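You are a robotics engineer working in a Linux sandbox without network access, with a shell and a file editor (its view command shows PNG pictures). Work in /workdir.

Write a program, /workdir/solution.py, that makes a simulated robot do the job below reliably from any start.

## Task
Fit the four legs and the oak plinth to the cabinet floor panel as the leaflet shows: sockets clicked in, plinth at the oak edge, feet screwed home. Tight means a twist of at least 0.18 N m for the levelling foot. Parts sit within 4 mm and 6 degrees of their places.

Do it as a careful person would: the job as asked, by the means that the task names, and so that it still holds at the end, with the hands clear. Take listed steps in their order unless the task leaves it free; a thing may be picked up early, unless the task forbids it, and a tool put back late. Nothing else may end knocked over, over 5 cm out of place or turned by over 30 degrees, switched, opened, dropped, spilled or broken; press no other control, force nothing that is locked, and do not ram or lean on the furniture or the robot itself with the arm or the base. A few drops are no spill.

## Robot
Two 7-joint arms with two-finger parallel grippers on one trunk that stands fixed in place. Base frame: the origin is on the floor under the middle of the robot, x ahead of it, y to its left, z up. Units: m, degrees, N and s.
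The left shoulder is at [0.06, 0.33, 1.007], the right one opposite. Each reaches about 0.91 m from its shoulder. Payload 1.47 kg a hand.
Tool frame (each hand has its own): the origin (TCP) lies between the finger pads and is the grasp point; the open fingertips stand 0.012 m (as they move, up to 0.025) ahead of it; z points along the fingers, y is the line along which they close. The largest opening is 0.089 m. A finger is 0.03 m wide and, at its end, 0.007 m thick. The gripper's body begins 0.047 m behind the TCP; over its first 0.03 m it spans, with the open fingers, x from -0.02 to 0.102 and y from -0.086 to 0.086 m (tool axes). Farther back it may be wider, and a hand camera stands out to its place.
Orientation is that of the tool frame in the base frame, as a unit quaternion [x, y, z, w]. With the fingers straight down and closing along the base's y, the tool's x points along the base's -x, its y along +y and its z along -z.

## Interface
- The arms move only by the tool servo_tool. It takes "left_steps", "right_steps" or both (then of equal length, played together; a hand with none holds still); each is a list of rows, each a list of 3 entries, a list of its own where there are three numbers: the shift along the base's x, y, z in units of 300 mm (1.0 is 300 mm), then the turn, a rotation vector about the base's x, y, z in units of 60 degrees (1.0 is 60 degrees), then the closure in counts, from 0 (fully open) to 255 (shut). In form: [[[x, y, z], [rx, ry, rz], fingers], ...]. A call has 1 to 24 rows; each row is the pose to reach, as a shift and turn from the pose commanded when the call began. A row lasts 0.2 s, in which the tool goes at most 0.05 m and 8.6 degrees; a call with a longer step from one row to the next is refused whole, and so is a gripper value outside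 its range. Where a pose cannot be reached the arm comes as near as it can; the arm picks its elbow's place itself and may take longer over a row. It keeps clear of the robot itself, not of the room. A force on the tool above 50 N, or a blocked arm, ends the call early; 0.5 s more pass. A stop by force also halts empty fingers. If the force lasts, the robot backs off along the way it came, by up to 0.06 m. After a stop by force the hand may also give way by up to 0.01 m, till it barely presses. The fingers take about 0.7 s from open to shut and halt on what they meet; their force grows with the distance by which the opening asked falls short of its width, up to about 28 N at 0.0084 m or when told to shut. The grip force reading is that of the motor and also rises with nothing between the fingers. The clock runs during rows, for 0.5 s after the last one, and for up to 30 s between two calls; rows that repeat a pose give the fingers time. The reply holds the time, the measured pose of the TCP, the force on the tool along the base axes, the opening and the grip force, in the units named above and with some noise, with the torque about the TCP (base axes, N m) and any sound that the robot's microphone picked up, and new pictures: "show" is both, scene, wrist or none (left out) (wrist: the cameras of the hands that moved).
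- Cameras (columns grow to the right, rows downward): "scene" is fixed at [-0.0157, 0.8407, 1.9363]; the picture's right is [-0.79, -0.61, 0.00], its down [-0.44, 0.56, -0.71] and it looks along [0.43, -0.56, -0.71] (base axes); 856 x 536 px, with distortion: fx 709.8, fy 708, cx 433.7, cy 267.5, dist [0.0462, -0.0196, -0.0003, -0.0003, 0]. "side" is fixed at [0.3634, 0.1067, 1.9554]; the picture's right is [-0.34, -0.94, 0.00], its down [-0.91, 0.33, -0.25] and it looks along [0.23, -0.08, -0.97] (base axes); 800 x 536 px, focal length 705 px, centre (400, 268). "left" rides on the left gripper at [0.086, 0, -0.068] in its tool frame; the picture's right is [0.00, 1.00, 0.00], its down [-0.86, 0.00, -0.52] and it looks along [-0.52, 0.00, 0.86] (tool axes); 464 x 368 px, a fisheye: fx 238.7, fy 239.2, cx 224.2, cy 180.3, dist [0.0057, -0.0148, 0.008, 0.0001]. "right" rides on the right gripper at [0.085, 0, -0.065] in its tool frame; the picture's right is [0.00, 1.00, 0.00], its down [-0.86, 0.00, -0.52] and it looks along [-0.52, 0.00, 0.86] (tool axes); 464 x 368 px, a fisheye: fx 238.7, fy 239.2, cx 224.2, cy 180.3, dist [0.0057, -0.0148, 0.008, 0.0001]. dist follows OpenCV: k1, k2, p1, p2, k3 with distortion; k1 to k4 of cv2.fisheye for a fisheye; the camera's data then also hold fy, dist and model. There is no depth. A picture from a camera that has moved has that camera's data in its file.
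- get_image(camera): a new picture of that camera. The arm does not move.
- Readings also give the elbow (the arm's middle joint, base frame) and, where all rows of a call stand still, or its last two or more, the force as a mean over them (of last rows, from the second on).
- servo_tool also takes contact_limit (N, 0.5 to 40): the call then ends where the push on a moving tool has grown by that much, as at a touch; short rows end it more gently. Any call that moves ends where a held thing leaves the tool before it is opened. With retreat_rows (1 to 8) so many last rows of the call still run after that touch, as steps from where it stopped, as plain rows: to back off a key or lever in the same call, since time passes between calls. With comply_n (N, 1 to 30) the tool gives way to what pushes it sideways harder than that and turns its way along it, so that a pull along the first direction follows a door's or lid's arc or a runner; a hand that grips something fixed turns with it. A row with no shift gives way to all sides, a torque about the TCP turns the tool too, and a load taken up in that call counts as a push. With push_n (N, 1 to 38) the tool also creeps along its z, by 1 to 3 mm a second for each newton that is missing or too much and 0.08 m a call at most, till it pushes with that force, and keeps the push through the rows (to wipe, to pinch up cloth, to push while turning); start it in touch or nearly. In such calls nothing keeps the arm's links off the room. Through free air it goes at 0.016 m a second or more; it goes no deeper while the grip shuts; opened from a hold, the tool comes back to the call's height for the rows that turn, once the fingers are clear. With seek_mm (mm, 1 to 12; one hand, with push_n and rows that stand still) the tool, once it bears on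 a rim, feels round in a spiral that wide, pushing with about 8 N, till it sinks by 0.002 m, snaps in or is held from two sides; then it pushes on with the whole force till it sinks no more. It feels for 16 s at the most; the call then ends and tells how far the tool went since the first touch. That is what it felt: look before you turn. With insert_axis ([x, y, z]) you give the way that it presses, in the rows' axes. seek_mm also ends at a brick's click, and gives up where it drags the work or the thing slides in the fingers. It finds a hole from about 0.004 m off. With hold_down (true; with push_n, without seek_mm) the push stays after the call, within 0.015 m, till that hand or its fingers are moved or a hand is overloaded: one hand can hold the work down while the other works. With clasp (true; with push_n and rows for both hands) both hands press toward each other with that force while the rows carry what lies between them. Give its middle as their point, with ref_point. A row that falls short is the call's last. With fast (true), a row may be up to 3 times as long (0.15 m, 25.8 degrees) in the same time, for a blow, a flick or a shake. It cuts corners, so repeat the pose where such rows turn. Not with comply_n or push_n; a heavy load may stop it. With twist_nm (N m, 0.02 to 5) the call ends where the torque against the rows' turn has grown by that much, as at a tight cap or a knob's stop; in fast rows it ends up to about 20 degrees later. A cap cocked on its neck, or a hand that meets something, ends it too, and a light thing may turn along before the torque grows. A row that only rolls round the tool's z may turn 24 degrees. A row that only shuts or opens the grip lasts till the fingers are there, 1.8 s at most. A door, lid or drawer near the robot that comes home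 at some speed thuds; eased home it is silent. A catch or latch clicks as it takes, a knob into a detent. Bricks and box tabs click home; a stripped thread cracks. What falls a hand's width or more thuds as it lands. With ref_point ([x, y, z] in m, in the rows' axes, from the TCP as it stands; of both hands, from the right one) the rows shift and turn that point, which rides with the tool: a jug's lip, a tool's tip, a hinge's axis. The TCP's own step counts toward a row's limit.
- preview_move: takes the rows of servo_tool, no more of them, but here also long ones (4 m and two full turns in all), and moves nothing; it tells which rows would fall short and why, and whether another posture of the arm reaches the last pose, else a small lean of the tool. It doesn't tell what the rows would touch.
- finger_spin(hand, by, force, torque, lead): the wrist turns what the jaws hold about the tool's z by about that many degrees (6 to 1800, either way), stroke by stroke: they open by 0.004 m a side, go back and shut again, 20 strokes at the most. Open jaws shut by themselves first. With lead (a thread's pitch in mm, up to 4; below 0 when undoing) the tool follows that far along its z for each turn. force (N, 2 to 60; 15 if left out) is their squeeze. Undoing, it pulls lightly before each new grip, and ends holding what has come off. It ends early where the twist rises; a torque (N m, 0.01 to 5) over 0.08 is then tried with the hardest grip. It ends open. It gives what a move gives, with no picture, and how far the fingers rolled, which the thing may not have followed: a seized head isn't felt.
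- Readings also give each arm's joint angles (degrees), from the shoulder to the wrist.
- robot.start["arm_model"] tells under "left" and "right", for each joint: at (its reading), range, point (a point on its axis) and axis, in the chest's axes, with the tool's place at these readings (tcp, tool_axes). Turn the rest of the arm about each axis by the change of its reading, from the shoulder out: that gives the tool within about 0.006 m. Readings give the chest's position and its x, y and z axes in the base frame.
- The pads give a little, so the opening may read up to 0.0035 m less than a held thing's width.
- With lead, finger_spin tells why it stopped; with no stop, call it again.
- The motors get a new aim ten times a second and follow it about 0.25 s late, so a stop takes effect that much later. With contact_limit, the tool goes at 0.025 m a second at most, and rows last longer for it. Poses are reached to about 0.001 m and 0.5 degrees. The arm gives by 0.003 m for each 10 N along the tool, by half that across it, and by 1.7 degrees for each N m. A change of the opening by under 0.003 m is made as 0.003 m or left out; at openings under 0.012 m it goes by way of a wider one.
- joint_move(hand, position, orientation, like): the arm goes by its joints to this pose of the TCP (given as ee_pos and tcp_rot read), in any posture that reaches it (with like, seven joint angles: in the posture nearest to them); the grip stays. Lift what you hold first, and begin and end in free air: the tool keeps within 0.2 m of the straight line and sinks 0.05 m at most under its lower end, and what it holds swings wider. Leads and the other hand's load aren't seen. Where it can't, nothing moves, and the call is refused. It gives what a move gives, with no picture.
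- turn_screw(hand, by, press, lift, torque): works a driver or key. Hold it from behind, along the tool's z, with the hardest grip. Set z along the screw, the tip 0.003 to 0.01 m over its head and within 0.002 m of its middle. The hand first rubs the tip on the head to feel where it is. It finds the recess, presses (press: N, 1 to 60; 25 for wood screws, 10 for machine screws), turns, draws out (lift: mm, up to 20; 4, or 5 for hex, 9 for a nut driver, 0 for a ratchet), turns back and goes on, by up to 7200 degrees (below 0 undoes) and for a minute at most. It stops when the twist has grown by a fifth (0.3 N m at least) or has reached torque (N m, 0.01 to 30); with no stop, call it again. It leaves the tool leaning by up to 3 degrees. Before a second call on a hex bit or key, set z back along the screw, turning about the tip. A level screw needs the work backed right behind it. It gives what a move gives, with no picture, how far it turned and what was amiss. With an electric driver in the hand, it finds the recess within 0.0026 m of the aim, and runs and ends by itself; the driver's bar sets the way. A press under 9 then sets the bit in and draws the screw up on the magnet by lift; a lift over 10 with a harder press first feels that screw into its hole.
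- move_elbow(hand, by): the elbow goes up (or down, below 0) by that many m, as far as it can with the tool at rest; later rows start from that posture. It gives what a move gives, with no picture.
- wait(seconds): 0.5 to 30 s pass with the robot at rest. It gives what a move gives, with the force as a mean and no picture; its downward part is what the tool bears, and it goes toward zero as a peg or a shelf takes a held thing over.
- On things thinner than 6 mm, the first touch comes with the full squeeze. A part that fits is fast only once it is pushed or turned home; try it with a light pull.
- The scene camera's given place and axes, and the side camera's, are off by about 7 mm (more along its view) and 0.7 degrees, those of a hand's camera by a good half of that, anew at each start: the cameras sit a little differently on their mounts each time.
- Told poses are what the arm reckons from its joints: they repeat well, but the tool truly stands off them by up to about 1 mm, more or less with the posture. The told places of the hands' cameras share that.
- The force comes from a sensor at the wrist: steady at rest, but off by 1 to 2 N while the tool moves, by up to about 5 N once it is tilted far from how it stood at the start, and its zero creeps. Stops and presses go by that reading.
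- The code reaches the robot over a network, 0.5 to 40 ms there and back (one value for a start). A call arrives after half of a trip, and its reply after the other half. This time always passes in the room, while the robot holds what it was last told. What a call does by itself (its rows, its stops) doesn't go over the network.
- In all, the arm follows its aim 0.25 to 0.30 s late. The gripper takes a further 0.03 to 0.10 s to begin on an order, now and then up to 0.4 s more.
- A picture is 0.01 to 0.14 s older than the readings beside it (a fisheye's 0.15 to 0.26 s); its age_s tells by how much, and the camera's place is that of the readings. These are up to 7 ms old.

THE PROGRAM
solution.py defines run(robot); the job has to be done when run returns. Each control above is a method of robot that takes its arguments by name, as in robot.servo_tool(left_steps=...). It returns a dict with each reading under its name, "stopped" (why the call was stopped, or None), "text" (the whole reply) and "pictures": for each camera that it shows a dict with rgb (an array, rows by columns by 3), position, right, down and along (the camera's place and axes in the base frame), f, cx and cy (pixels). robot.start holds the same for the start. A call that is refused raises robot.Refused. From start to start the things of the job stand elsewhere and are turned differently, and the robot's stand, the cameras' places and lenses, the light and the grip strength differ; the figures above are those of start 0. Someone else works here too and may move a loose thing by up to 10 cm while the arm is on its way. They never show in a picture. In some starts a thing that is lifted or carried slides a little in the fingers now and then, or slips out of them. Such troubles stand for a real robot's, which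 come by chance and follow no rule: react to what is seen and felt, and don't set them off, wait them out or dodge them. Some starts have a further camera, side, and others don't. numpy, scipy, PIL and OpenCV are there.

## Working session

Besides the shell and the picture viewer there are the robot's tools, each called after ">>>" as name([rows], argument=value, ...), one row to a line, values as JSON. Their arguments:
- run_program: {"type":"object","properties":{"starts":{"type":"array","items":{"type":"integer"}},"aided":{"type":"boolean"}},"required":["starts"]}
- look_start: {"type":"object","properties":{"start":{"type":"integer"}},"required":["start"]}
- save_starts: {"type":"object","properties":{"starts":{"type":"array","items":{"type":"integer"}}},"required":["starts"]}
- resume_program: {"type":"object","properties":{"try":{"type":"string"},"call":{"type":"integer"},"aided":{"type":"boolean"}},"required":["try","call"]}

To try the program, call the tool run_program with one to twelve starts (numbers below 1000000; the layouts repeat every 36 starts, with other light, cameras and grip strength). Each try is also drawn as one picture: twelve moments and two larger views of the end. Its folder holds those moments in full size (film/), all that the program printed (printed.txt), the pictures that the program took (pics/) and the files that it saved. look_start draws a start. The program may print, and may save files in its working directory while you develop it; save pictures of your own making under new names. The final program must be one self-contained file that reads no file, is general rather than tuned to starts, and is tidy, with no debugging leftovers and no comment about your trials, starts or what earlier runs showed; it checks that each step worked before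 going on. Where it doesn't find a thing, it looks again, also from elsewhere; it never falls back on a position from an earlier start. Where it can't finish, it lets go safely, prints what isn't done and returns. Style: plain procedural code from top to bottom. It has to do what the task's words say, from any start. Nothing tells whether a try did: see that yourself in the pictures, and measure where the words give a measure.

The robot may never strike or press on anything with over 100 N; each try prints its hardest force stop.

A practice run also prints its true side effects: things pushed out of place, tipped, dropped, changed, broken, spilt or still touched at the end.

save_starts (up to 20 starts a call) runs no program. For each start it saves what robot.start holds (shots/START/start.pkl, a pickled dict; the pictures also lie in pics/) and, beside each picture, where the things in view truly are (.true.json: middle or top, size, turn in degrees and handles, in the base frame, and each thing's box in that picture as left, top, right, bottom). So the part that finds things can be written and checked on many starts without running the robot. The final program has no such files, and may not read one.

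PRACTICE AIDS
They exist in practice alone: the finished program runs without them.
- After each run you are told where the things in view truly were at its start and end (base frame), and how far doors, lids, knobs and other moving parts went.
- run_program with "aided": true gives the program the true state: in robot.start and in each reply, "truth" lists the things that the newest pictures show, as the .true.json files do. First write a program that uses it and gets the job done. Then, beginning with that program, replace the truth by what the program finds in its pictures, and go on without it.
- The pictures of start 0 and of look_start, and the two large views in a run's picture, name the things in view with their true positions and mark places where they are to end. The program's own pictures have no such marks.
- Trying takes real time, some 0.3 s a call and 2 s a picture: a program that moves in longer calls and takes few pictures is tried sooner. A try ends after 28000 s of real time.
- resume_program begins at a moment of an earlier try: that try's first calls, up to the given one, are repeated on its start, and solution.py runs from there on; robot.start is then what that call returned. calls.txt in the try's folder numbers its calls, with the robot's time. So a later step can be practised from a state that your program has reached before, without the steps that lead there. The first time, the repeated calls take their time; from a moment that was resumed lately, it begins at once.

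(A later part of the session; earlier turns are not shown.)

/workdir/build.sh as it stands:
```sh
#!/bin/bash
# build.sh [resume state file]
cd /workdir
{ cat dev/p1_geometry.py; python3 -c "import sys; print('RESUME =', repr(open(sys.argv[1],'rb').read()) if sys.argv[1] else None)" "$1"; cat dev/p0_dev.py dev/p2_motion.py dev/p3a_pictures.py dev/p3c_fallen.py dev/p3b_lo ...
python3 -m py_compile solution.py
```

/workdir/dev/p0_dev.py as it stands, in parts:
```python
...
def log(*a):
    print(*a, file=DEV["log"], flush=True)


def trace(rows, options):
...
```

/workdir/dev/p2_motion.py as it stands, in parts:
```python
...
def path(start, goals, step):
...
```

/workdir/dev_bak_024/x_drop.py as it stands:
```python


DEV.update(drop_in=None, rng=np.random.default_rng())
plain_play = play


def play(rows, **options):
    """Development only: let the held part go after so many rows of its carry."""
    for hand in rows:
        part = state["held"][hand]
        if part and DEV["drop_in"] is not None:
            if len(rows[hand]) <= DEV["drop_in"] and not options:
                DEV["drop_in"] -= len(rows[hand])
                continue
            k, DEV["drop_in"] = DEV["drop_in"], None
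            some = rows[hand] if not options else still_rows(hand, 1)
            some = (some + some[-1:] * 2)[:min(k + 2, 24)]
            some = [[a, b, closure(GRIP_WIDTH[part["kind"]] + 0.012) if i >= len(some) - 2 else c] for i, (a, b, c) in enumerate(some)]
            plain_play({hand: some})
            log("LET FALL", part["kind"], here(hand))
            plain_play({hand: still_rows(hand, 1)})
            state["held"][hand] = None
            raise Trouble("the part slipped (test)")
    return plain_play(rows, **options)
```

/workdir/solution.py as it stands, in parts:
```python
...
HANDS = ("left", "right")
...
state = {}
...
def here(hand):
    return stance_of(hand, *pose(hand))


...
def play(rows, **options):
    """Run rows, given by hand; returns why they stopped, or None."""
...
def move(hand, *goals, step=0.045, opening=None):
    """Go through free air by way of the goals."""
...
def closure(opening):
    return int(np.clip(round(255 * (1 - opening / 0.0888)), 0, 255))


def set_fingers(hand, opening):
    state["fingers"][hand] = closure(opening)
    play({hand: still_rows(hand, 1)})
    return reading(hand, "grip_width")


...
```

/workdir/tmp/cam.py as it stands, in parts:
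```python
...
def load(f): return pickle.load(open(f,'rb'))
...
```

View /workdir/runs/041_start187/film.png

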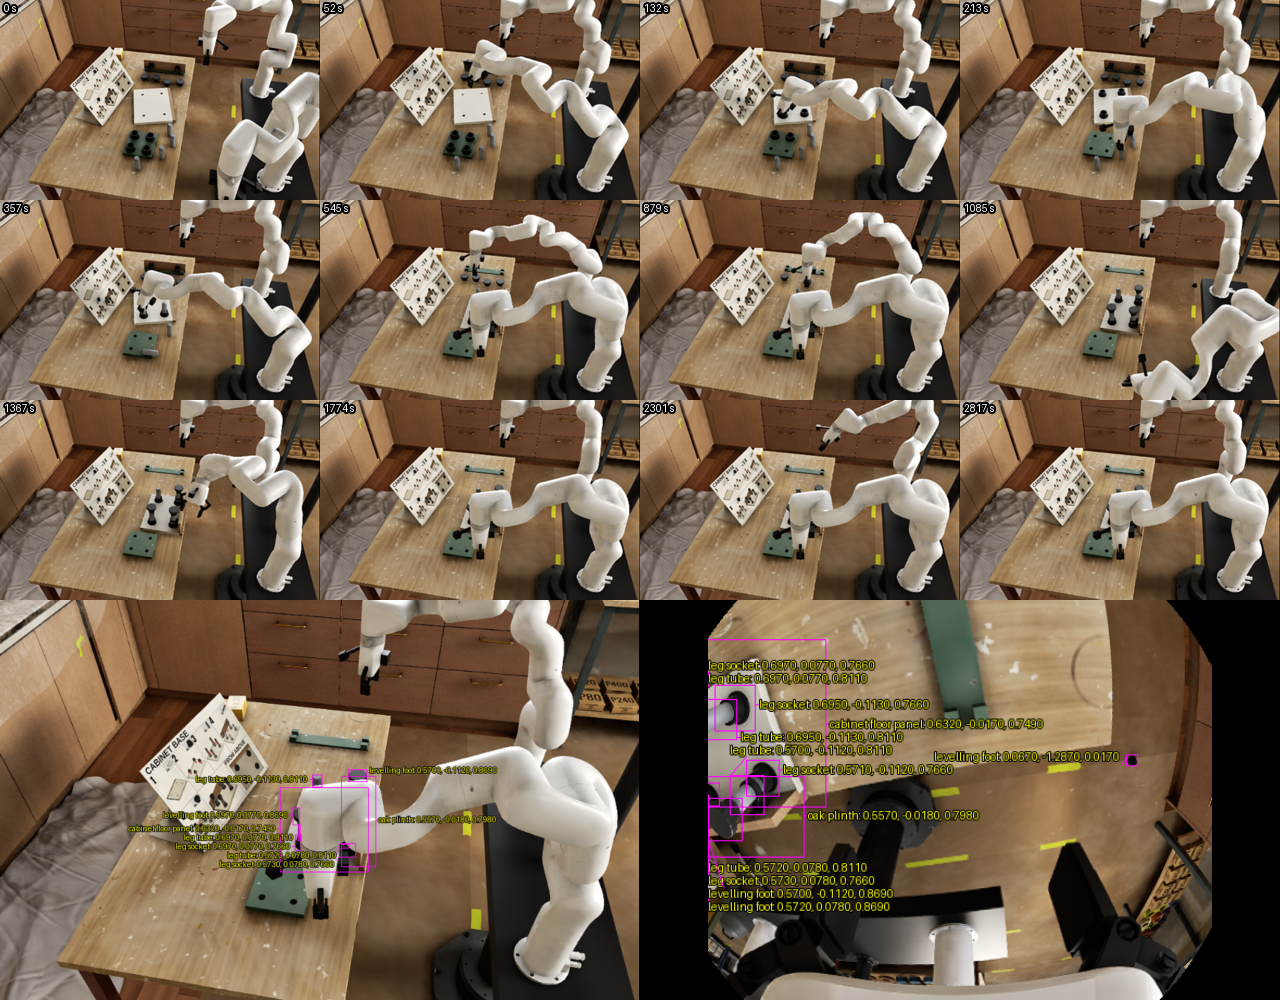

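```bash
cd /workdir; python3 - <<'EOF'
import json,glob,os
for d in ('041_start187',):
    calls=[l.split() for l in open(f'runs/{d}/calls.txt')]
    gi=[c for c in calls if c[3]=='get_image']
    fs=sorted(f for f in glob.glob(f'runs/{d}/pics/*.json') if not os.path.basename(f).startswith('000'))
    print(len(gi),len(fs))
    for c,f in list(zip(gi,fs))[44:85]:
        j=json.load(open(f)); print(c[0],c[1],os.path.basename(f),[round(x,3) for x in j['position']])
EOF
```

```text
266 266
254 452.8 1120_left.json [0.484, 0.076, 1.051]
257 457.1 1125_right.json [0.651, -0.074, 1.023]
262 463.8 1129_right.json [0.485, -0.283, 1.05]
286 506.7 1133_left.json [0.626, 0.393, 1.111]
290 512.6 1136_left.json [0.643, 0.12, 1.103]
293 517.0 1141_right.json [0.626, -0.392, 1.111]
298 524.9 1144_right.json [0.644, -0.12, 1.103]
310 547.4 1149_left.json [0.483, 0.496, 1.05]
313 550.5 1153_left.json [0.602, 0.317, 1.024]
318 558.5 1161_left.json [0.483, 0.138, 1.051]
328 573.9 1166_left.json [0.483, 0.484, 1.051]
331 577.1 1170_left.json [0.577, 0.302, 1.023]
339 588.6 1178_left.json [0.482, 0.126, 1.051]
342 591.8 1182_left.json [0.646, 0.481, 1.11]
346 597.3 1185_left.json [0.668, 0.271, 1.111]
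349 600.5 1192_right.json [0.646, -0.482, 1.109]
354 628.9 1195_right.json [0.669, -0.271, 1.11]
358 634.0 1201_left.json [0.484, 0.501, 1.051]
362 639.3 1205_left.json [0.559, 0.321, 1.023]
367 651.0 1213_left.json [0.483, 0.142, 1.05]
371 656.1 1218_left.json [0.483, 0.502, 1.051]
379 671.2 1222_left.json [0.56, 0.321, 1.023]
383 681.4 1230_left.json [0.483, 0.143, 1.051]
386 685.0 1234_left.json [0.655, 0.287, 1.087]
390 691.5 1237_left.json [0.678, 0.056, 1.114]
393 695.1 1241_right.json [0.656, -0.287, 1.086]
398 733.0 1244_right.json [0.678, -0.057, 1.115]
402 738.1 1248_left.json [0.624, 0.392, 1.111]
410 753.0 1251_left.json [0.643, 0.12, 1.103]
415 765.0 1255_right.json [0.626, -0.393, 1.111]
419 770.3 1259_right.json [0.644, -0.12, 1.102]
424 776.8 125_left.json [0.795, 0.173, 0.928]
428 787.9 1264_left.json [0.483, 0.483, 1.05]
431 791.8 1268_left.json [0.575, 0.299, 1.023]
435 797.9 1276_left.json [0.483, 0.125, 1.051]
438 801.7 1281_left.json [0.483, 0.496, 1.051]
443 841.0 1285_left.json [0.602, 0.315, 1.023]
447 845.7 1289_left.json [0.483, 0.139, 1.051]
455 862.8 1293_left.json [0.645, 0.482, 1.109]
460 877.4 1296_left.json [0.668, 0.271, 1.111]
464 881.5 1300_right.json [0.646, -0.482, 1.109]
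```

```bash
cd /workdir && python3 - <<'EOF'
import json,glob,os
for d in ('041_start187',):
    calls=[l.split() for l in open(f'runs/{d}/calls.txt')]
    fs=sorted((f for f in glob.glob(f'runs/{d}/pics/*.json')),key=lambda f:int(os.path.basename(f).split('_')[0]))
    for f in fs:
        n=int(os.path.basename(f).split('_')[0])
        if 290<n<400:
            j=json.load(open(f)); print(n,calls[n-1][1],os.path.basename(f),[round(x,3) for x in j['position']])
EOF
sed -n 330,372p runs/041_start187/calls.txt | tr '\n' ';'
```

```text
292 516.9 292_right.json [0.638, 0.146, 0.963]
295 519.9 295_right.json [0.638, 0.146, 0.901]
301 529.0 301_right.json [0.782, -0.154, 1.059]
326 572.9 326_right.json [0.614, -0.078, 1.056]
330 577.1 330_right.json [0.8, -0.446, 0.931]
334 582.2 334_right.json [0.8, -0.446, 0.867]
339 588.6 339_right.json [0.529, -0.102, 1.028]
352 627.8 352_right.json [0.839, -0.328, 0.875]
355 628.9 355_right.json [0.84, -0.329, 0.84]
360 638.2 360_right.json [0.64, 0.132, 1.03]
371 656.1 371_right.json [0.668, -0.306, 0.875]
374 662.1 374_right.json [0.669, -0.308, 0.84]
382 681.3 382_left.json [0.624, 0.391, 1.111]
385 685.0 385_left.json [0.644, 0.12, 1.103]
389 691.4 389_right.json [0.626, -0.392, 1.111]
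392 695.1 392_right.json [0.644, -0.121, 1.102]
398 733.0 398_left.json [0.483, 0.497, 1.05]
330 577.1 s wait;331 577.1 s get_image;332 578.9 s servo_tool;333 580.1 s servo_tool;334 582.2 s servo_tool;335 583.1 s servo_tool;336 585.3 s servo_tool;337 587.5 s servo_tool;338 588.5 s wait;339 588.6 s get_image;340 590.8 s servo_tool;341 591.8 s wait;342 591.8 s get_image;343 594.2 s servo_tool;344 596.2 s servo_tool;345 597.2 s wait;346 597.3 s get_image;347 599.5 s servo_tool;348 600.5 s wait;349 600.5 s get_image;350 623.6 s servo_tool;351 623.6 s preview_move;352 627.8 s servo_tool;353 628.8 s wait;354 628.9 s get_image;355 628.9 s preview_move;356 632.9 s servo_tool;357 633.9 s wait;358 634.0 s get_image;359 634.0 s preview_move;360 638.2 s servo_tool;361 639.3 s wait;362 639.3 s get_image;363 643.3 s servo_tool;364 645.7 s preview_move;365 649.9 s servo_tool;366 650.9 s wait;367 651.0 s get_image;368 651.0 s preview_move;369 655.0 s servo_tool;370 656.1 s wait;371 656.1 s get_image;372 656.1 s preview_move;
```

```bash
cd /workdir && cat > tmp/pics.py <<'EOF'
import json,glob,os,sys
d,a,b=sys.argv[1],int(sys.argv[2]),int(sys.argv[3])
calls=[l.split() for l in open(f'/workdir/runs/{d}/calls.txt')]
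gi=[c for c in calls if c[3]=='get_image']
fs=sorted((f for f in glob.glob(f'/workdir/runs/{d}/pics/*.json') if not os.path.basename(f).startswith('000')),key=lambda f:int(os.path.basename(f).split('_')[0]))
for c,f in zip(gi,fs):
    if a<=int(c[0])<=b:
        j=json.load(open(f)); print(c[0],c[1],os.path.basename(f),[round(x,3) for x in j['position']])
print(' '.join('%s:%s:%s'%(c[0],c[1],c[3][:5]) for c in calls[a-1:b]))
EOF
python3 tmp/pics.py 041_start187 385 425
```

```text
386 685.0 431_left.json [0.668, 0.271, 1.111]
390 691.5 435_right.json [0.647, -0.482, 1.109]
393 695.1 439_right.json [0.668, -0.271, 1.111]
398 733.0 445_left.json [0.483, 0.504, 1.051]
402 738.1 449_left.json [0.552, 0.324, 1.023]
410 753.0 457_left.json [0.482, 0.146, 1.05]
415 765.0 462_right.json [0.484, -0.148, 1.05]
419 770.3 466_right.json [0.577, -0.327, 1.022]
424 776.8 472_right.json [0.484, -0.507, 1.05]
385:685.0:wait 386:685.0:get_i 387:687.6:servo 388:690.4:servo 389:691.4:wait 390:691.5:get_i 391:694.1:servo 392:695.1:wait 393:695.1:get_i 394:727.7:servo 395:727.8:previ 396:732.0:servo 397:733.0:wait 398:733.0:get_i 399:733.1:previ 400:737.1:servo 401:738.1:wait 402:738.1:get_i 403:738.2:previ 404:742.4:servo 405:744.1:move_ 406:744.9:servo 407:748.3:joint 408:751.9:servo 409:752.9:wait 410:753.0:get_i 411:757.0:servo 412:760.3:previ 413:763.9:servo 414:764.9:wait 415:765.0:get_i 416:765.0:previ 417:769.2:servo 418:770.2:wait 419:770.3:get_i 420:770.4:previ 421:774.5:servo 422:775.7:move_ 423:776.7:wait 424:776.8:get_i 425:781.4:servo
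```

```bash
cd /workdir && python3 tmp/pics.py 041_start187 305 350
```

```text
310 547.4 352_right.json [0.839, -0.328, 0.875]
313 550.5 355_right.json [0.84, -0.329, 0.84]
318 558.5 360_right.json [0.64, 0.132, 1.03]
328 573.9 371_right.json [0.668, -0.306, 0.875]
331 577.1 374_right.json [0.669, -0.308, 0.84]
339 588.6 382_left.json [0.624, 0.391, 1.111]
342 591.8 385_left.json [0.644, 0.12, 1.103]
346 597.3 389_right.json [0.626, -0.392, 1.111]
349 600.5 392_right.json [0.644, -0.121, 1.102]
305:536.9:servo 306:538.3:servo 307:544.7:servo 308:546.3:servo 309:547.3:wait 310:547.4:get_i 311:549.4:servo 312:550.5:wait 313:550.5:get_i 314:552.3:servo 315:553.7:servo 316:557.5:servo 317:558.5:wait 318:558.5:get_i 319:560.1:servo 320:562.0:servo 321:563.4:servo 322:564.8:servo 323:566.4:servo 324:567.5:servo 325:572.1:servo 326:572.9:servo 327:573.9:wait 328:573.9:get_i 329:576.0:servo 330:577.1:wait 331:577.1:get_i 332:578.9:servo 333:580.1:servo 334:582.2:servo 335:583.1:servo 336:585.3:servo 337:587.5:servo 338:588.5:wait 339:588.6:get_i 340:590.8:servo 341:591.8:wait 342:591.8:get_i 343:594.2:servo 344:596.2:servo 345:597.2:wait 346:597.3:get_i 347:599.5:servo 348:600.5:wait 349:600.5:get_i 350:623.6:servo
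```

```bash
cd /workdir && python3 tmp/pics.py 041_start188 335 540; cat dev/x_slip.py
```

```text
337 598.1 381_right.json [0.63, -0.058, 1.002]
341 607.1 385_left.json [0.762, 0.131, 1.028]
351 649.4 396_left.json [0.683, 0.163, 1.002]
354 653.5 399_left.json [0.641, 0.126, 1.028]
365 696.1 412_left.json [0.566, 0.165, 1.002]
514 888.5 565_left.json [0.625, 0.392, 1.111]
517 891.7 568_left.json [0.644, 0.119, 1.102]
521 897.0 572_right.json [0.626, -0.393, 1.111]
524 900.1 576_right.json [0.644, -0.12, 1.103]
335:597.1:servo 336:598.1:wait 337:598.1:get_i 338:603.4:servo 339:606.1:servo 340:607.1:wait 341:607.1:get_i 342:609.4:servo 343:611.5:servo 344:618.7:servo 345:625.8:servo 346:633.0:servo 347:640.2:servo 348:647.1:servo 349:648.4:servo 350:649.4:wait 351:649.4:get_i 352:652.5:servo 353:653.5:wait 354:653.5:get_i 355:655.8:servo 356:658.1:servo 357:659.1:servo 358:666.0:servo 359:672.9:servo 360:680.1:servo 361:687.0:servo 362:693.9:servo 363:695.1:servo 364:696.1:wait 365:696.1:get_i 366:701.9:servo 367:704.6:servo 368:707.0:servo 369:707.9:servo 370:709.6:servo 371:712.1:servo 372:713.1:servo 373:714.0:servo 374:719.6:servo 375:723.3:servo 376:725.5:servo 377:726.9:servo 378:727.9:servo 379:728.8:servo 380:729.7:servo 381:730.7:servo 382:731.6:servo 383:732.5:servo 384:733.5:servo 385:734.7:servo 386:736.4:servo 387:737.9:servo 388:738.8:servo 389:739.7:servo 390:740.7:servo 391:741.7:servo 392:742.6:servo 393:743.6:servo 394:744.5:servo 395:746.0:servo 396:747.7:servo 397:749.4:servo 398:750.3:servo 399:751.2:servo 400:752.2:servo 401:753.1:servo 402:754.0:servo 403:755.0:servo 404:755.9:servo 405:757.7:servo 406:759.4:servo 407:761.1:servo 408:762.0:servo 409:763.0:servo 410:763.9:servo 411:764.8:servo 412:765.8:servo 413:766.7:servo 414:767.6:servo 415:769.0:servo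 416:770.7:servo 417:771.5:servo 418:772.9:servo 419:773.9:servo 420:774.8:servo 421:775.9:servo 422:776.9:servo 423:777.8:servo 424:778.7:servo 425:779.7:servo 426:781.6:servo 427:783.5:servo 428:784.2:servo 429:785.9:servo 430:786.8:servo 431:787.7:servo 432:788.7:servo 433:789.6:servo 434:790.5:servo 435:791.5:servo 436:792.4:servo 437:794.2:servo 438:795.9:servo 439:796.6:servo 440:798.3:servo 441:799.2:servo 442:800.2:servo 443:801.1:servo 444:802.0:servo 445:803.0:servo 446:803.9:servo 447:804.9:servo 448:806.2:servo 449:808.0:servo 450:808.8:servo 451:810.2:servo 452:811.2:servo 453:812.1:servo 454:813.0:servo 455:814.0:servo 456:814.9:servo 457:815.9:servo 458:816.8:servo 459:818.1:servo 460:819.9:servo 461:820.6:servo 462:822.3:servo 463:823.2:servo 464:824.1:servo 465:825.1:servo 466:826.0:servo 467:826.9:servo 468:828.0:servo 469:828.9:servo 470:830.3:servo 471:832.0:servo 472:832.7:servo 473:834.4:servo 474:835.3:servo 475:836.3:servo 476:837.2:servo 477:838.1:servo 478:839.1:servo 479:840.0:servo 480:840.9:servo 481:842.9:servo 482:844.6:servo 483:845.4:servo 484:847.0:servo 485:848.0:servo 486:848.9:servo 487:849.8:servo 488:850.8:servo 489:851.7:servo 490:852.6:servo 491:853.6:servo 492:854.9:servo 493:856.7:servo 494:857.4:servo 495:858.9:servo 496:859.8:servo 497:860.7:servo 498:861.7:servo 499:862.6:servo 500:863.5:servo 501:864.5:servo 502:865.4:servo 503:866.8:servo 504:868.5:servo 505:869.2:servo 506:870.2:servo 507:871.5:servo 508:875.2:servo 509:879.5:servo 510:884.6:servo 511:885.4:servo 512:887.5:servo 513:888.5:wait 514:888.5:get_i 515:890.7:servo 516:891.7:wait 517:891.7:get_i 518:894.0:servo 519:896.0:servo 520:897.0:wait 521:897.0:get_i 522:899.1:servo 523:900.1:wait 524:900.1:get_i 525:903.8:servo 526:908.8:servo 527:911.0:servo 528:912.0:servo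 529:913.7:servo 530:916.2:servo 531:917.2:servo 532:918.1:servo 533:919.2:servo 534:922.9:servo 535:925.1:servo 536:926.0:servo 537:926.9:servo 538:928.4:servo 539:929.3:servo 540:930.3:servo


def watch(hand, tag):
    r = state["robot"].get_image(camera=hand)
    p = pose(hand)[0]
    c = [t for t in r["truth"] if "foot" in t["name"]]
    t = min(c, key=lambda t: np.linalg.norm(np.array(t["centre"]) - p)) if c else None
    log("WATCH", tag, "t=%.1f" % state["last"]["time"], "z=%.3f" % p[2], "w", reading(hand, "grip_width"), t and (np.round(1000 * (np.array(t["centre"]) - p), 1), t["tilt"]))
    return c


def run(robot):
    state.update({"robot": robot, "last": robot.start, "hand points": {}})
    resumed()
    hand = "right"
    for k in range(10):
        travel(hand, stance_at([0.68, -0.32, 0.95], 0, 10), open_for("foot"))
        c = [t for t in watch(hand, "look") if t["tilt"] < 3 and 0.55 < t["centre"][0] < 0.79 and t["centre"][1] < -0.22]
        if not c:
            return
        c.sort(key=lambda t: -t["centre"][0])
        g = stance_at(np.array(c[k % len(c)]["centre"]) + UP * (0.021 - DEPTH), 0, 0)
        move(hand, raised(g, 0.06), raised(g, 0.02))
        feel(hand, g)
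        set_fingers(hand, 0.0)
        watch(hand, "GRIP%d" % k)
        top = aloft(hand, g)
        for goal in (raised(g, 0.06), top, shifted(top, [-0.05, 0.05, 0]), top, raised(g, 0.06), raised(g, 0.015)):
            play({hand: rows_for(hand, path(here(hand), [goal], 0.045))})
            watch(hand, "")
            if reading(hand, "grip_width") < 0.04:
                break
        else:
            feel(hand, g)
        set_fingers(hand, open_for("foot"))
        move(hand, aloft(hand, here(hand)))
```

View /workdir/runs/041_start188/film.png

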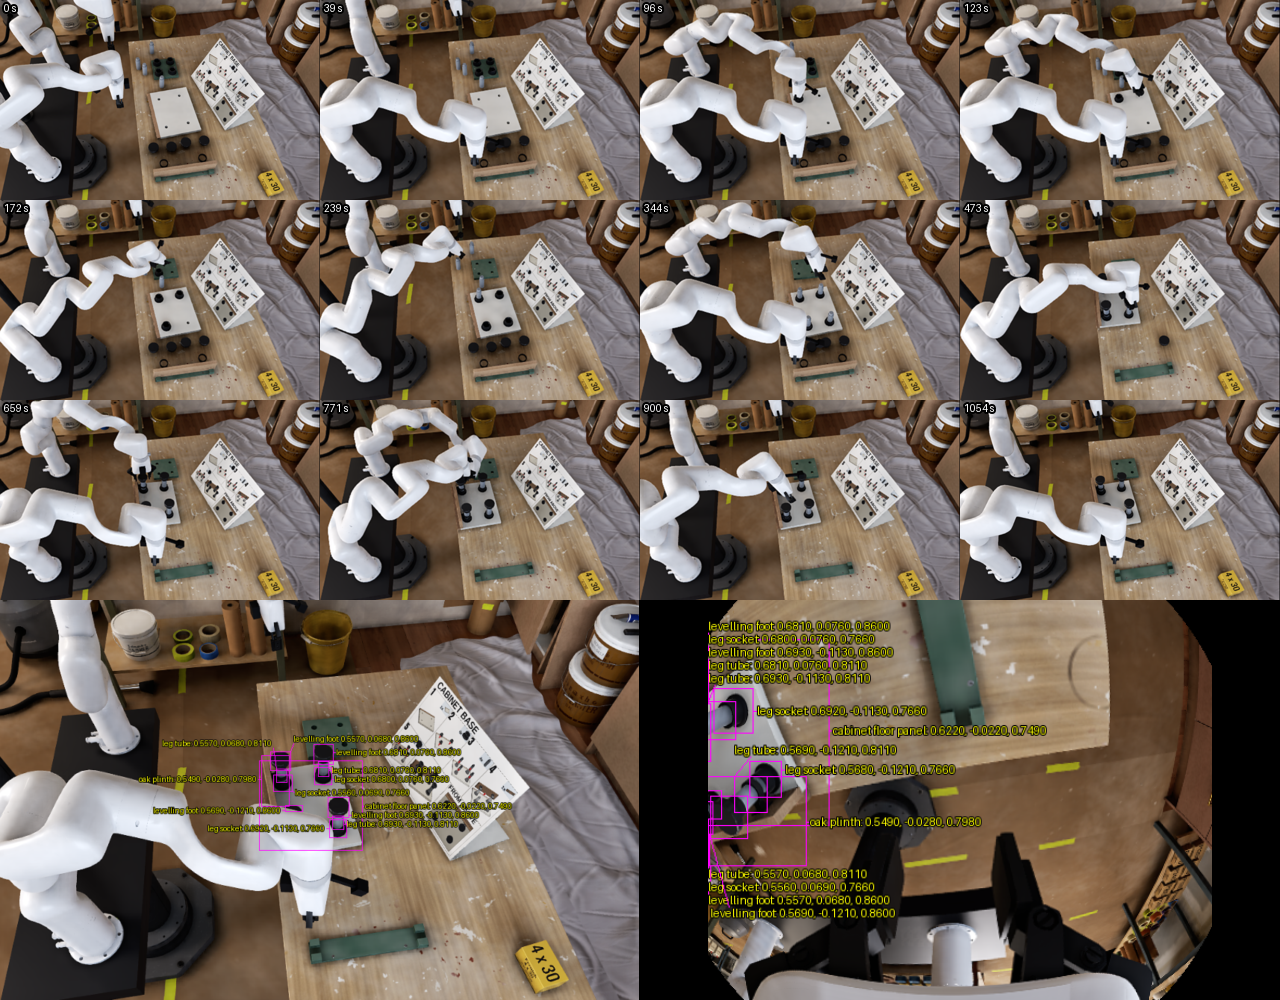

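```bash
cd /workdir && ./build.sh && cat >> solution.py <<'EOF'


def run(robot):
    state.update({"robot": robot, "last": robot.start, "hand points": {}, "fingers": {"left": 255, "right": closure(0.066)},
                  "held": dict.fromkeys(HANDS), "loose": [], "fixtures": {}, "snapped": False, "last at": {}})
    state["table"] = 0.74
    state["last"] = robot.wait(seconds=0.5)
    trace({"left": [], "right": []}, "start")

    def watch():
        for cam in ("scene", "left"):
            for t in robot.get_image(camera=cam)["truth"]:
                if np.linalg.norm(np.array(t["centre"][:2]) - [0.57, 0.08]) < 0.03 or "panel" in t["name"] or "plinth" in t["name"]:
                    log("   ", cam, t["name"], t["centre"], t["yaw"], t["tilt"])
    watch()
    start = here("right")
    for stroke in range(2):
        set_fingers("right", 0.0)
        trace({"left": []}, "")
        for _ in range(7):
            play({"right": [[[0, 0, 0], [0, 0, -6 / 60], 255]] * 2})
            trace({"left": []}, "")
        watch()
        set_fingers("right", 0.066)
        move("right", start)
EOF
```

```text
(no output)
```

>>> resume_program(try="041_start188", call=376, aided=true)

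```text
start 188: the program ran to its end; ended at 749 s after 27 calls; force stops 0; side effects: pl tube1 is still touched; pl plinth is still touched; picture: runs/042_start188/film.png
truly, at the start (base frame, m): cabinet floor panel middle [0.72, -0.092, 0.749], turned -86.0 degrees; leg tube middle [0.686, 0.106, 0.787], turned -56.0 degrees; leg tube middle [0.595, 0.221, 0.787], turned -112.0 degrees; leg tube middle [0.559, 0.275, 0.787], turned -98.0 degrees; leg tube middle [0.663, 0.406, 0.787], turned -63.0 degrees; oak plinth middle [0.715, -0.419, 0.788], turned 0.0 degrees; leg socket middle [0.682, 0.283, 0.766], turned -90.0 degrees; levelling foot middle [0.582, -0.305, 0.757], turned -95.0 degrees; leg socket middle [0.682, 0.197, 0.766], turned -90.0 degrees; levelling foot middle [0.674, -0.314, 0.757], turned -75.0 degrees; leg socket middle [0.768, 0.283, 0.766], turned -90.0 degrees; levelling foot middle [0.752, -0.3, 0.757], turned -90.0 degrees; leg socket middle [0.768, 0.197, 0.766], turned -90.0 degrees; levelling foot middle [0.849, -0.304, 0.757], turned -57.0 degrees
truly, at the end (base frame, m): cabinet floor panel middle [0.628, -0.018, 0.749], turned -90.0 degrees; leg tube middle [0.568, -0.113, 0.811], turned -170.0 degrees; leg tube middle [0.567, 0.076, 0.811], turned 79.0 degrees; leg tube middle [0.692, -0.112, 0.811], turned 133.0 degrees; leg tube middle [0.693, 0.078, 0.811], turned -152.0 degrees; oak plinth middle [0.553, -0.019, 0.799], turned -89.0 degrees; leg socket middle [0.568, 0.077, 0.766], turned -122.0 degrees; levelling foot middle [0.566, 0.074, 0.86], turned 154.0 degrees; leg socket middle [0.692, -0.113, 0.766], turned -143.0 degrees; levelling foot middle [0.692, -0.112, 0.86], turned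 -122.0 degrees; leg socket middle [0.692, 0.077, 0.766], turned -115.0 degrees; levelling foot middle [0.568, -0.113, 0.86], turned -133.0 degrees; leg socket middle [0.568, -0.113, 0.766], turned -125.0 degrees; levelling foot middle [0.693, 0.078, 0.86], turned -84.0 degrees
```

```bash
cd /workdir && cut -c1-150 runs/042_start188/log.txt | sed "s/\['stops.*//" | head -70; ls runs/042_start188/pics
```

```text
  #1 t=726.5 L n=0 [0.5766 0.0877 0.8275 -120.6 87.9 0.6] F [1.4, -1.5, 1.2] Tz 0.53 w 0.0323 g 28.0 start   q -14 71 26 66 47 99 -132
  #1 t=726.5 R n=0 [0.5702 0.0781 0.8806 79.9 14.9 -0.2] F [0.5, 0.1, -0.2] Tz 0.01 w 0.0672 g 0.0 start   q 17 35 24 90 -4 47 -42
    scene cabinet floor panel [0.629, -0.017, 0.749] -90.0 0
    scene leg tube [0.569, 0.078, 0.811] 137.0 2
    scene oak plinth [0.553, -0.016, 0.799] -91.0 2
    scene leg socket [0.57, 0.078, 0.766] -122.0 0
    scene levelling foot [0.568, 0.076, 0.86] -124.0 2
    left cabinet floor panel [0.629, -0.017, 0.749] -90.0 0
    left leg tube [0.569, 0.078, 0.811] 137.0 2
    left oak plinth [0.553, -0.016, 0.799] -91.0 2
    left leg socket [0.57, 0.078, 0.766] -122.0 0
    left levelling foot [0.568, 0.076, 0.86] -124.0 2
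  #2 t=728.0 R n=1 [0.5696 0.0783 0.8811 80.1 15.0 0.2] F [-1.7, 1.8, 2.0] Tz 0.01 w 0.0536 g 28.1    q 17 35 24 90 -4 47 -42
  #3 t=728.0 L n=0 [0.5769 0.0878 0.8274 -120.6 87.8 0.4] F [2.4, -1.6, 0.9] Tz 0.55 w 0.0323 g 27.4    q -14 71 26 66 47 99 -132
  #4 t=728.9 R n=2 [0.5697 0.0785 0.8811 74.1 14.9 0.1] F [-2.2, 0.3, 3.1] Tz 0.11 w 0.0536 g 27.4    q 18 34 22 91 -4 45 -36
  #5 t=728.9 L n=0 [0.5769 0.0879 0.8274 -120.8 87.8 0.6] F [2.7, -1.3, 0.6] Tz 0.43 w 0.0323 g 28.3    q -14 71 26 65 47 99 -132
  #6 t=729.8 R n=2 [0.5695 0.0782 0.8811 68.4 15.1 0.2] F [-1.5, 2.0, 2.4] Tz 0.14 w 0.0536 g 27.7    q 20 33 20 93 -4 43 -30
  #7 t=729.8 L n=0 [0.5768 0.0879 0.8275 -120.9 87.7 0.6] F [2.4, -1.3, 0.9] Tz 0.38 w 0.0323 g 27.5    q -14 71 26 65 47 99 -132
  #8 t=730.8 R n=2 [0.5696 0.0783 0.8811 62.2 15.1 0.3] F [-1.9, 0.7, 1.7] Tz 0.22 w 0.0536 g 27.5    q 22 32 18 94 -4 42 -23
  #9 t=730.8 L n=0 [0.5769 0.0880 0.8274 -121.0 87.6 0.6] F [3.2, -1.3, 0.5] Tz 0.28 w 0.0323 g 27.4    q -14 71 26 65 47 99 -131
  #10 t=731.7 R n=2 [0.5694 0.0784 0.8811 56.5 15.0 0.2] F [-1.3, 1.8, 0.8] Tz 0.27 w 0.0536 g 28.0    q 24 31 16 94 -5 41 -16
  #11 t=731.7 L n=0 [0.5773 0.0882 0.8272 -121.1 87.7 0.7] F [3.3, -1.0, 0.7] Tz 0.24 w 0.0323 g 27.7    q -14 72 26 65 47 99 -132
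  #12 t=732.9 R n=2 [0.5698 0.0783 0.8811 50.5 14.8 0.4] F [-0.7, 0.8, -0.1] Tz 0.06 w 0.0536 g 28.1  STOP row 2 (left hand): the held thing left the 
  #13 t=732.9 L n=0 [0.5777 0.0884 0.8272 -121.1 87.8 0.7] F [-0.4, 0.6, 0.5] Tz 0.4 w 0.0323 g 28.1  STOP row 2 (left hand): the held thing left the 
  #14 t=734.2 R n=2 [0.5699 0.0781 0.8811 45.0 14.8 0.6] F [0.6, 0.0, -0.3] Tz 0.06 w 0.0536 g 27.7  STOP row 2 (left hand): the held thing left the t
  #15 t=734.2 L n=0 [0.5781 0.0896 0.8275 -121.2 87.7 0.9] F [-1.1, 0.7, 0.5] Tz 0.4 w 0.0328 g 28.3  STOP row 2 (left hand): the held thing left the 
  #16 t=734.9 R n=2 [0.5699 0.0780 0.8811 39.2 14.9 0.8] F [0.3, -1.0, 0.3] Tz 0.21 w 0.0536 g 27.4  STOP row 2 (left hand): the held thing left the t
  #17 t=734.9 L n=0 [0.5789 0.0907 0.8276 -121.4 87.7 1.1] F [0.2, 2.2, 0.3] Tz 0.26 w 0.0323 g 27.7  STOP row 2 (left hand): the held thing left the 
    scene cabinet floor panel [0.629, -0.017, 0.749] -90.0 0
    scene leg tube [0.569, 0.078, 0.811] 121.0 1
    scene oak plinth [0.553, -0.016, 0.799] -91.0 2
    scene leg socket [0.57, 0.078, 0.766] -122.0 0
    scene levelling foot [0.568, 0.077, 0.86] -165.0 1
    left cabinet floor panel [0.629, -0.017, 0.749] -90.0 0
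    left leg tube [0.569, 0.078, 0.811] 121.0 1
    left oak plinth [0.553, -0.016, 0.799] -91.0 2
    left leg socket [0.57, 0.078, 0.766] -122.0 0
    left levelling foot [0.568, 0.077, 0.86] -165.0 1
  #18 t=735.7 R n=1 [0.5699 0.0780 0.8810 39.1 14.9 0.8] F [0.4, 0.0, 0.0] Tz 0.02 w 0.0659 g 0.1  STOP row 1 (left hand): the held thing left the too
  #19 t=737.5 R n=6 [0.5697 0.0778 0.8808 79.9 14.8 -0.1] F [0.0, -0.2, 0.0] Tz 0.0 w 0.0659 g 0.1    q 17 35 24 90 -4 47 -42
  #20 t=738.9 R n=1 [0.5703 0.0784 0.8810 80.1 14.9 -0.2] F [0.1, -0.1, -0.1] Tz 0.0 w 0.0536 g 27.7    q 17 35 24 90 -4 47 -42
  #21 t=738.9 L n=0 [0.5793 0.0909 0.8277 -121.3 87.8 1.2] F [-0.5, 0.6, 0.3] Tz 0.47 w 0.0323 g 28.2    q -14 72 26 64 46 100 -132
  #22 t=739.9 R n=2 [0.5699 0.0784 0.8810 74.6 14.8 -0.1] F [0.3, -0.1, 0.1] Tz 0.27 w 0.0536 g 28.4    q 19 34 22 91 -4 45 -36
  #23 t=739.9 L n=0 [0.5794 0.0914 0.8277 -121.7 87.7 1.1] F [1.2, 1.1, 0.1] Tz 0.15 w 0.0323 g 28.0    q -14 73 26 63 46 100 -131
  #24 t=740.8 R n=2 [0.5700 0.0782 0.8810 68.3 14.7 -0.3] F [-0.5, -0.7, 0.0] Tz 0.28 w 0.0536 g 28.2    q 20 33 20 92 -4 44 -29
  #25 t=740.8 L n=0 [0.5801 0.0922 0.8276 -121.6 87.6 1.2] F [1.7, 2.6, 0.2] Tz 0.23 w 0.0328 g 27.6    q -14 73 26 63 46 100 -131
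  #26 t=742.0 R n=2 [0.5703 0.0782 0.8810 62.6 14.7 0.1] F [-0.1, 0.3, -0.4] Tz 0.04 w 0.0536 g 27.5  STOP row 2 (left hand): the held thing left the 
  #27 t=742.0 L n=0 [0.5808 0.0934 0.8276 -121.6 87.5 1.2] F [-0.9, 0.6, 0.0] Tz 0.36 w 0.0328 g 28.0  STOP row 2 (left hand): the held thing left the
  #28 t=743.0 R n=2 [0.5702 0.0781 0.8811 57.0 14.8 0.1] F [0.3, -0.2, 0.2] Tz 0.14 w 0.0536 g 27.6    q 24 32 16 94 -5 42 -17
  #29 t=743.0 L n=0 [0.5816 0.0944 0.8279 -121.8 87.4 1.3] F [0.4, 2.0, -0.1] Tz 0.21 w 0.0328 g 28.1    q -14 73 26 62 46 101 -131
  #30 t=743.9 R n=2 [0.5701 0.0779 0.8811 51.0 14.8 0.1] F [-0.1, -1.0, 0.2] Tz 0.14 w 0.0536 g 27.9    q 26 31 14 95 -6 41 -10
  #31 t=743.9 L n=0 [0.5823 0.0953 0.8277 -121.8 87.3 1.3] F [2.0, 3.2, -0.3] Tz 0.15 w 0.0323 g 27.9    q -14 73 26 61 46 101 -131
  #32 t=744.8 R n=2 [0.5698 0.0779 0.8810 45.1 14.8 0.1] F [-0.5, -1.4, 0.5] Tz 0.19 w 0.0536 g 28.0    q 28 31 12 95 -7 40 -3
  #33 t=744.8 L n=0 [0.5826 0.0965 0.8278 -121.9 87.2 1.3] F [2.7, 4.4, -0.1] Tz 0.07 w 0.0323 g 28.4    q -14 73 26 61 46 101 -131
  #34 t=745.8 R n=2 [0.5695 0.0777 0.8810 39.0 14.6 0.3] F [-1.1, -1.9, 0.5] Tz 0.17 w 0.0536 g 27.9    q 30 30 10 95 -7 40 4
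  #35 t=745.8 L n=0 [0.5830 0.0974 0.8279 -121.9 87.2 1.3] F [3.2, 5.9, 0.2] Tz 0.07 w 0.0319 g 28.1    q -14 73 26 61 46 101 -131
    scene cabinet floor panel [0.629, -0.017, 0.749] -90.0 0
    scene leg tube [0.568, 0.077, 0.811] 80.0 1
    scene oak plinth [0.553, -0.017, 0.799] -90.0 2
    scene leg socket [0.569, 0.078, 0.766] -122.0 0
    scene levelling foot [0.568, 0.076, 0.86] 154.0 1
    left cabinet floor panel [0.629, -0.017, 0.749] -90.0 0
    left leg tube [0.568, 0.077, 0.811] 80.0 1
    left oak plinth [0.553, -0.017, 0.799] -90.0 2
    left leg socket [0.569, 0.078, 0.766] -122.0 0
    left levelling foot [0.568, 0.076, 0.86] 154.0 1
  #36 t=746.9 R n=1 [0.5702 0.0781 0.8811 38.5 14.6 0.3] F [-0.1, 0.2, -0.2] Tz -0.01 w 0.0659 g 0.0  STOP row 1 (left hand): the held thing left the 
  #37 t=748.7 R n=6 [0.5699 0.0782 0.8803 79.9 14.8 -0.2] F [0.3, 0.3, -0.2] Tz 0.01 w 0.0659 g 0.1    q 17 35 24 90 -4 47 -42
426_scene.json
426_scene.png
427_left.json
427_left.png
436_scene.json
436_scene.png
437_left.json
437_left.png
448_scene.json
448_scene.png
449_left.json
449_left.png
```

```bash
cd /workdir && python3 -c "
import cv2,numpy as np
a=cv2.imread('runs/042_start188/pics/427_left.png'); b=cv2.imread('runs/042_start188/pics/449_left.png')
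g=lambda im: cv2.resize((255*(im/255.)**0.6).astype(np.uint8)[120:368,90:370],None,fx=2.6,fy=2.6,interpolation=cv2.INTER_CUBIC)
cv2.imwrite('tmp/o.png',np.hstack([g(a),g(b)]))"; grep -h "w 0.0[23][0-9]* g 2" runs/0[23]*/log.txt 2>/dev/null | grep -E " -?1?[0-9]+\.[0-9] 8[78]\.[0-9] " | awk '{for(i=1;i<=NF;i++) if($i=="w") print $(i+1)}' | sort | uniq -c
```

```text
      6 0.0292
      3 0.0293
      5 0.0295
     17 0.0296
     10 0.0297
      2 0.0299
      3 0.03
      1 0.0336
      1 0.0344
```

View /workdir/tmp/o.png

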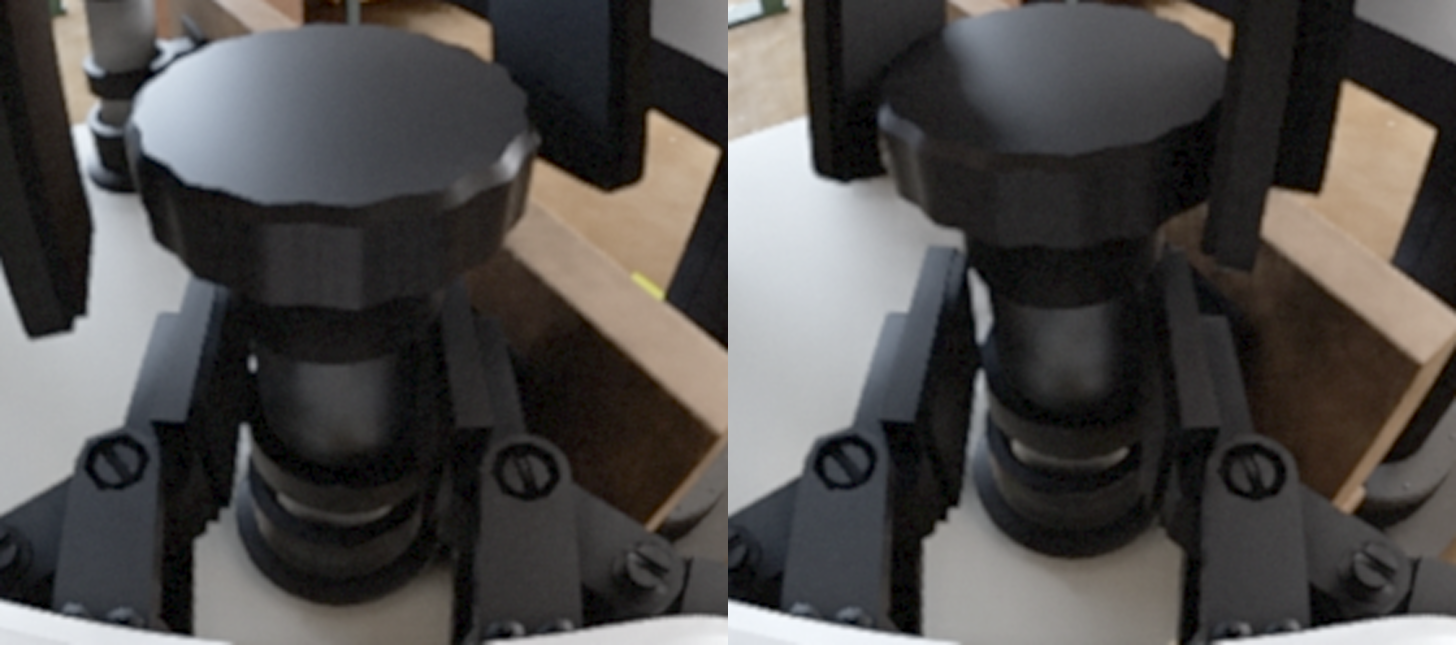

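```bash
cd /workdir && cat > tmp/slips.py <<'EOF'
import json,glob,os,sys
import numpy as np
for d in sorted(glob.glob('/workdir/runs/0*')):
    n=int(os.path.basename(d)[:3])
    if n<int(sys.argv[1]) or not os.path.exists(d+'/printed.txt'): continue
    P=[l.split(';')[0] for l in open(d+'/printed.txt') if 'slipped' in l]
    if not P: continue
    calls=[l.split() for l in open(d+'/calls.txt')]
    gi=[c for c in calls if c[3]=='get_image']
    fs=sorted((f for f in glob.glob(f'{d}/pics/*.json') if not os.path.basename(f).startswith('000')),key=lambda f:int(os.path.basename(f).split('_')[0]))
    pos=[np.array(json.load(open(f))['position']) for f in fs]
    print(os.path.basename(d),P)
    for k in range(10,len(gi)):
        if np.linalg.norm(pos[k]-[0.625,0.392,1.111])<0.01:
            j=max(i for i in range(k) if pos[i][2]<0.95) if pos[k-1][2]<0.95 or pos[k-2][2]<0.95 else k-1
            a,b=int(gi[j][0]),int(gi[k][0])
            print('    ',a,pos[j].round(3),' '.join('%s%.1f'%(calls[i][3][0] if calls[i][3][0]!='s' else '',float(calls[i][1])-float(calls[i-1][1])) for i in range(a,min(b,a+12))))
EOF
python3 tmp/slips.py 29; cat dev/x_drop.py
```

```text
029_start144 ['the foot slipped out of the right hand']
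     242 [ 0.676 -0.269  0.839] 1.5 1.2 2.0 0.9 2.4 1.9 w1.0 g0.1
030_start157 ['the tube slipped out of the right hand', 'the foot slipped out of the right hand']
     147 [0.617 0.259 0.891] 1.3 1.5 3.2 0.9 2.2 2.0 w1.0 g0.0
     317 [ 0.765 -0.299  0.875] 2.0 1.8 2.0 w1.0 g0.0
     360 [ 0.88  -0.312  0.869] 1.8 1.6 2.2 1.0 2.3 2.2 w1.0 g0.0
     390 [ 0.746 -0.529  1.05 ] 5.2 9.1 w1.0 g0.0
     416 [ 0.746 -0.529  1.05 ] 4.4 0.7 j2.4 0.7 8.0 w1.0 g0.0
     445 [ 0.745 -0.53   1.05 ] 4.4 8.7 w1.0 g0.0
     471 [ 0.746 -0.529  1.049] 4.4 0.8 j2.3 0.7 8.9 w1.0 g0.0
     500 [ 0.745 -0.53   1.05 ] 5.2 8.4 w1.0 g0.0
     526 [ 0.746 -0.53   1.05 ] 5.2 0.9 j2.3 0.8 8.4 w1.0 g0.1
030_start161 ['the socket slipped out of the left hand']
     81 [0.832 0.278 0.882] 1.9 1.3 2.8 w1.0 g0.0 1.7 0.9 1.6 3.1 2.8 w1.0 g0.0
     270 [ 0.748 -0.333  0.874] 2.1 1.7 2.0 w1.0 g0.0
     293 [ 0.821 -0.286  0.839] 1.6 1.4 3.5 w1.0 g0.0 1.6 1.6 1.1 1.2 17.2 0.9 1.0
031_start162 ['the tube slipped out of the left hand']
     161 [0.728 0.393 0.871] 1.2 1.4 1.8 1.0 1.9 2.1 w1.1 g0.0
     221 [0.689 0.226 0.87 ] 1.0 1.4 3.3 w1.0 g0.1 2.4 1.7 2.6 1.4 1.3 1.0 1.3
     276 [ 0.503 -0.004  1.05 ] 4.4 p7.1 4.1 0.8 3.0 1.1 1.4 2.3 0.8 3.1 1.5 1.4
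     319 [0.505 0.004 1.05 ] 4.4 p4.7 4.5 0.7 3.1 1.1 1.4 4.5 0.8 3.1 1.5 1.4
031_start166 ['the tube slipped out of the right hand']
     181 [0.644 0.286 0.901] 1.0 1.3 0.9 1.0 1.2 4.2 1.9 w1.0 g0.0
031_start168 ['the socket slipped out of the left hand', 'the tube slipped out of the left hand']
     62 [0.748 0.278 0.882] 1.8 1.4 3.4 1.2 3.5 2.0 w1.0 g0.0
     94 [ 0.524 -0.302  1.05 ] 4.4 p4.0 5.2 1.3 1.0 1.7 1.0 1.5 1.3 5.2 1.7 0.8
     251 [0.614 0.239 0.889] 1.0 1.4 1.1 1.5 2.8 1.9 w1.0 g0.0
035_start123456 ['the foot slipped out of the right hand']
     259 [ 0.674 -0.344  0.838] 1.8 1.3 2.3 1.0 2.1 2.0 w1.0 g0.0
     294 [ 0.827 -0.343  0.877] 2.0 1.9 2.2 w1.0 g0.0
     367 [ 0.919 -0.313  0.879] 1.7 1.4 4.0 w1.0 g0.0 2.5 0.9 1.0 2.0 1.3 1.4 0.9
041_start181 ['the tube slipped out of the right hand']
     183 [0.632 0.194 0.89 ] 1.0 1.4 3.1 1.0 2.4 1.9 w1.0 g0.1
041_start187 ['the tube slipped out of the left hand', 'the foot slipped out of the right hand']
     126 [0.685 0.294 0.87 ] 1.2 1.4 1.6 1.0 2.0 2.0 w1.0 g0.0
     207 [0.63  0.187 0.891] 1.1 1.4 3.2 w1.0 g0.1 2.5 1.0 0.9 2.7 1.4 1.3 1.0
     331 [ 0.669 -0.308  0.84 ] 1.8 1.2 2.1 0.9 2.2 2.2 w1.0 g0.1
     486 [ 0.886 -0.326  0.87 ] 1.7 1.3 3.8 w1.0 g0.1 2.3 1.9 1.4 1.4 1.2 1.3 3.8
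     600 [ 0.484 -0.298  1.051] 4.6 7.3 w1.0 g0.1
     737 [ 0.485 -0.1    1.051] 4.6 7.7 w1.1 g0.0
     846 [ 0.678 -0.057  1.114] 33.2 2.0 w1.0 g0.1
     939 [ 0.679 -0.056  1.114] 33.2 2.0 w1.0 g0.0
     1063 [ 0.485 -0.283  1.05 ] 4.6 6.6 w1.1 g0.0
     1176 [ 0.678 -0.057  1.115] 33.2 2.0 w1.0 g0.0


DEV.update(drop_in=None, rng=np.random.default_rng(), takes={})
plain_play, plain_take, plain_survey = play, take, survey


def take(hand, part, grasp, width):
    kind = part["kind"]
    n = DEV["takes"].get(kind, 0) + ("stray" not in part)
    DEV["takes"][kind] = n
    DEV["drop_in"] = int(DEV["rng"].integers(*DEV["drops"][kind, n])) if (kind, n) in DEV["drops"] and "stray" not in part else None
    plain_take(hand, part, grasp, width)


def survey():
    r = state["robot"].get_image(camera="scene")
    DEV["calls"] += 1
    DEV["truth"] = []
    log("TRUTH", [(NAMES[t["name"]], t["centre"], t["tilt"]) for t in r["truth"] if t["name"] in NAMES and (t["tilt"] > 3 or t["centre"][2] < 0.7 or "plinth" in t["name"])])
    if any(t["name"] in NAMES and t["centre"][2] < 0.7 for t in r["truth"]):
        raise RuntimeError("on the floor")
    plain_survey()


def play(rows, **options):
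    """Development only: let the held part go after so many rows of its carry."""
    for hand in rows:
        part = state["held"][hand]
        if part and DEV["drop_in"] is not None:
            if len(rows[hand]) <= DEV["drop_in"] and not options:
                DEV["drop_in"] -= len(rows[hand])
                continue
            k, DEV["drop_in"] = DEV["drop_in"], None
            some = rows[hand] if not options else still_rows(hand, 1)
            some = (some + some[-1:] * 2)[:min(k + 2, 24)]
            some = [[a, b, closure(part["width"] + 0.012) if i >= len(some) - 2 else c] for i, (a, b, c) in enumerate(some)]
            plain_play({hand: some})
            log("LET FALL", part["kind"], here(hand))
            plain_play({hand: still_rows(hand, 1)})
            state["held"][hand], state["last at"][part["kind"]] = None, here(hand)[:3]
            raise Trouble("the part slipped (test)")
    return plain_play(rows, **options)
```

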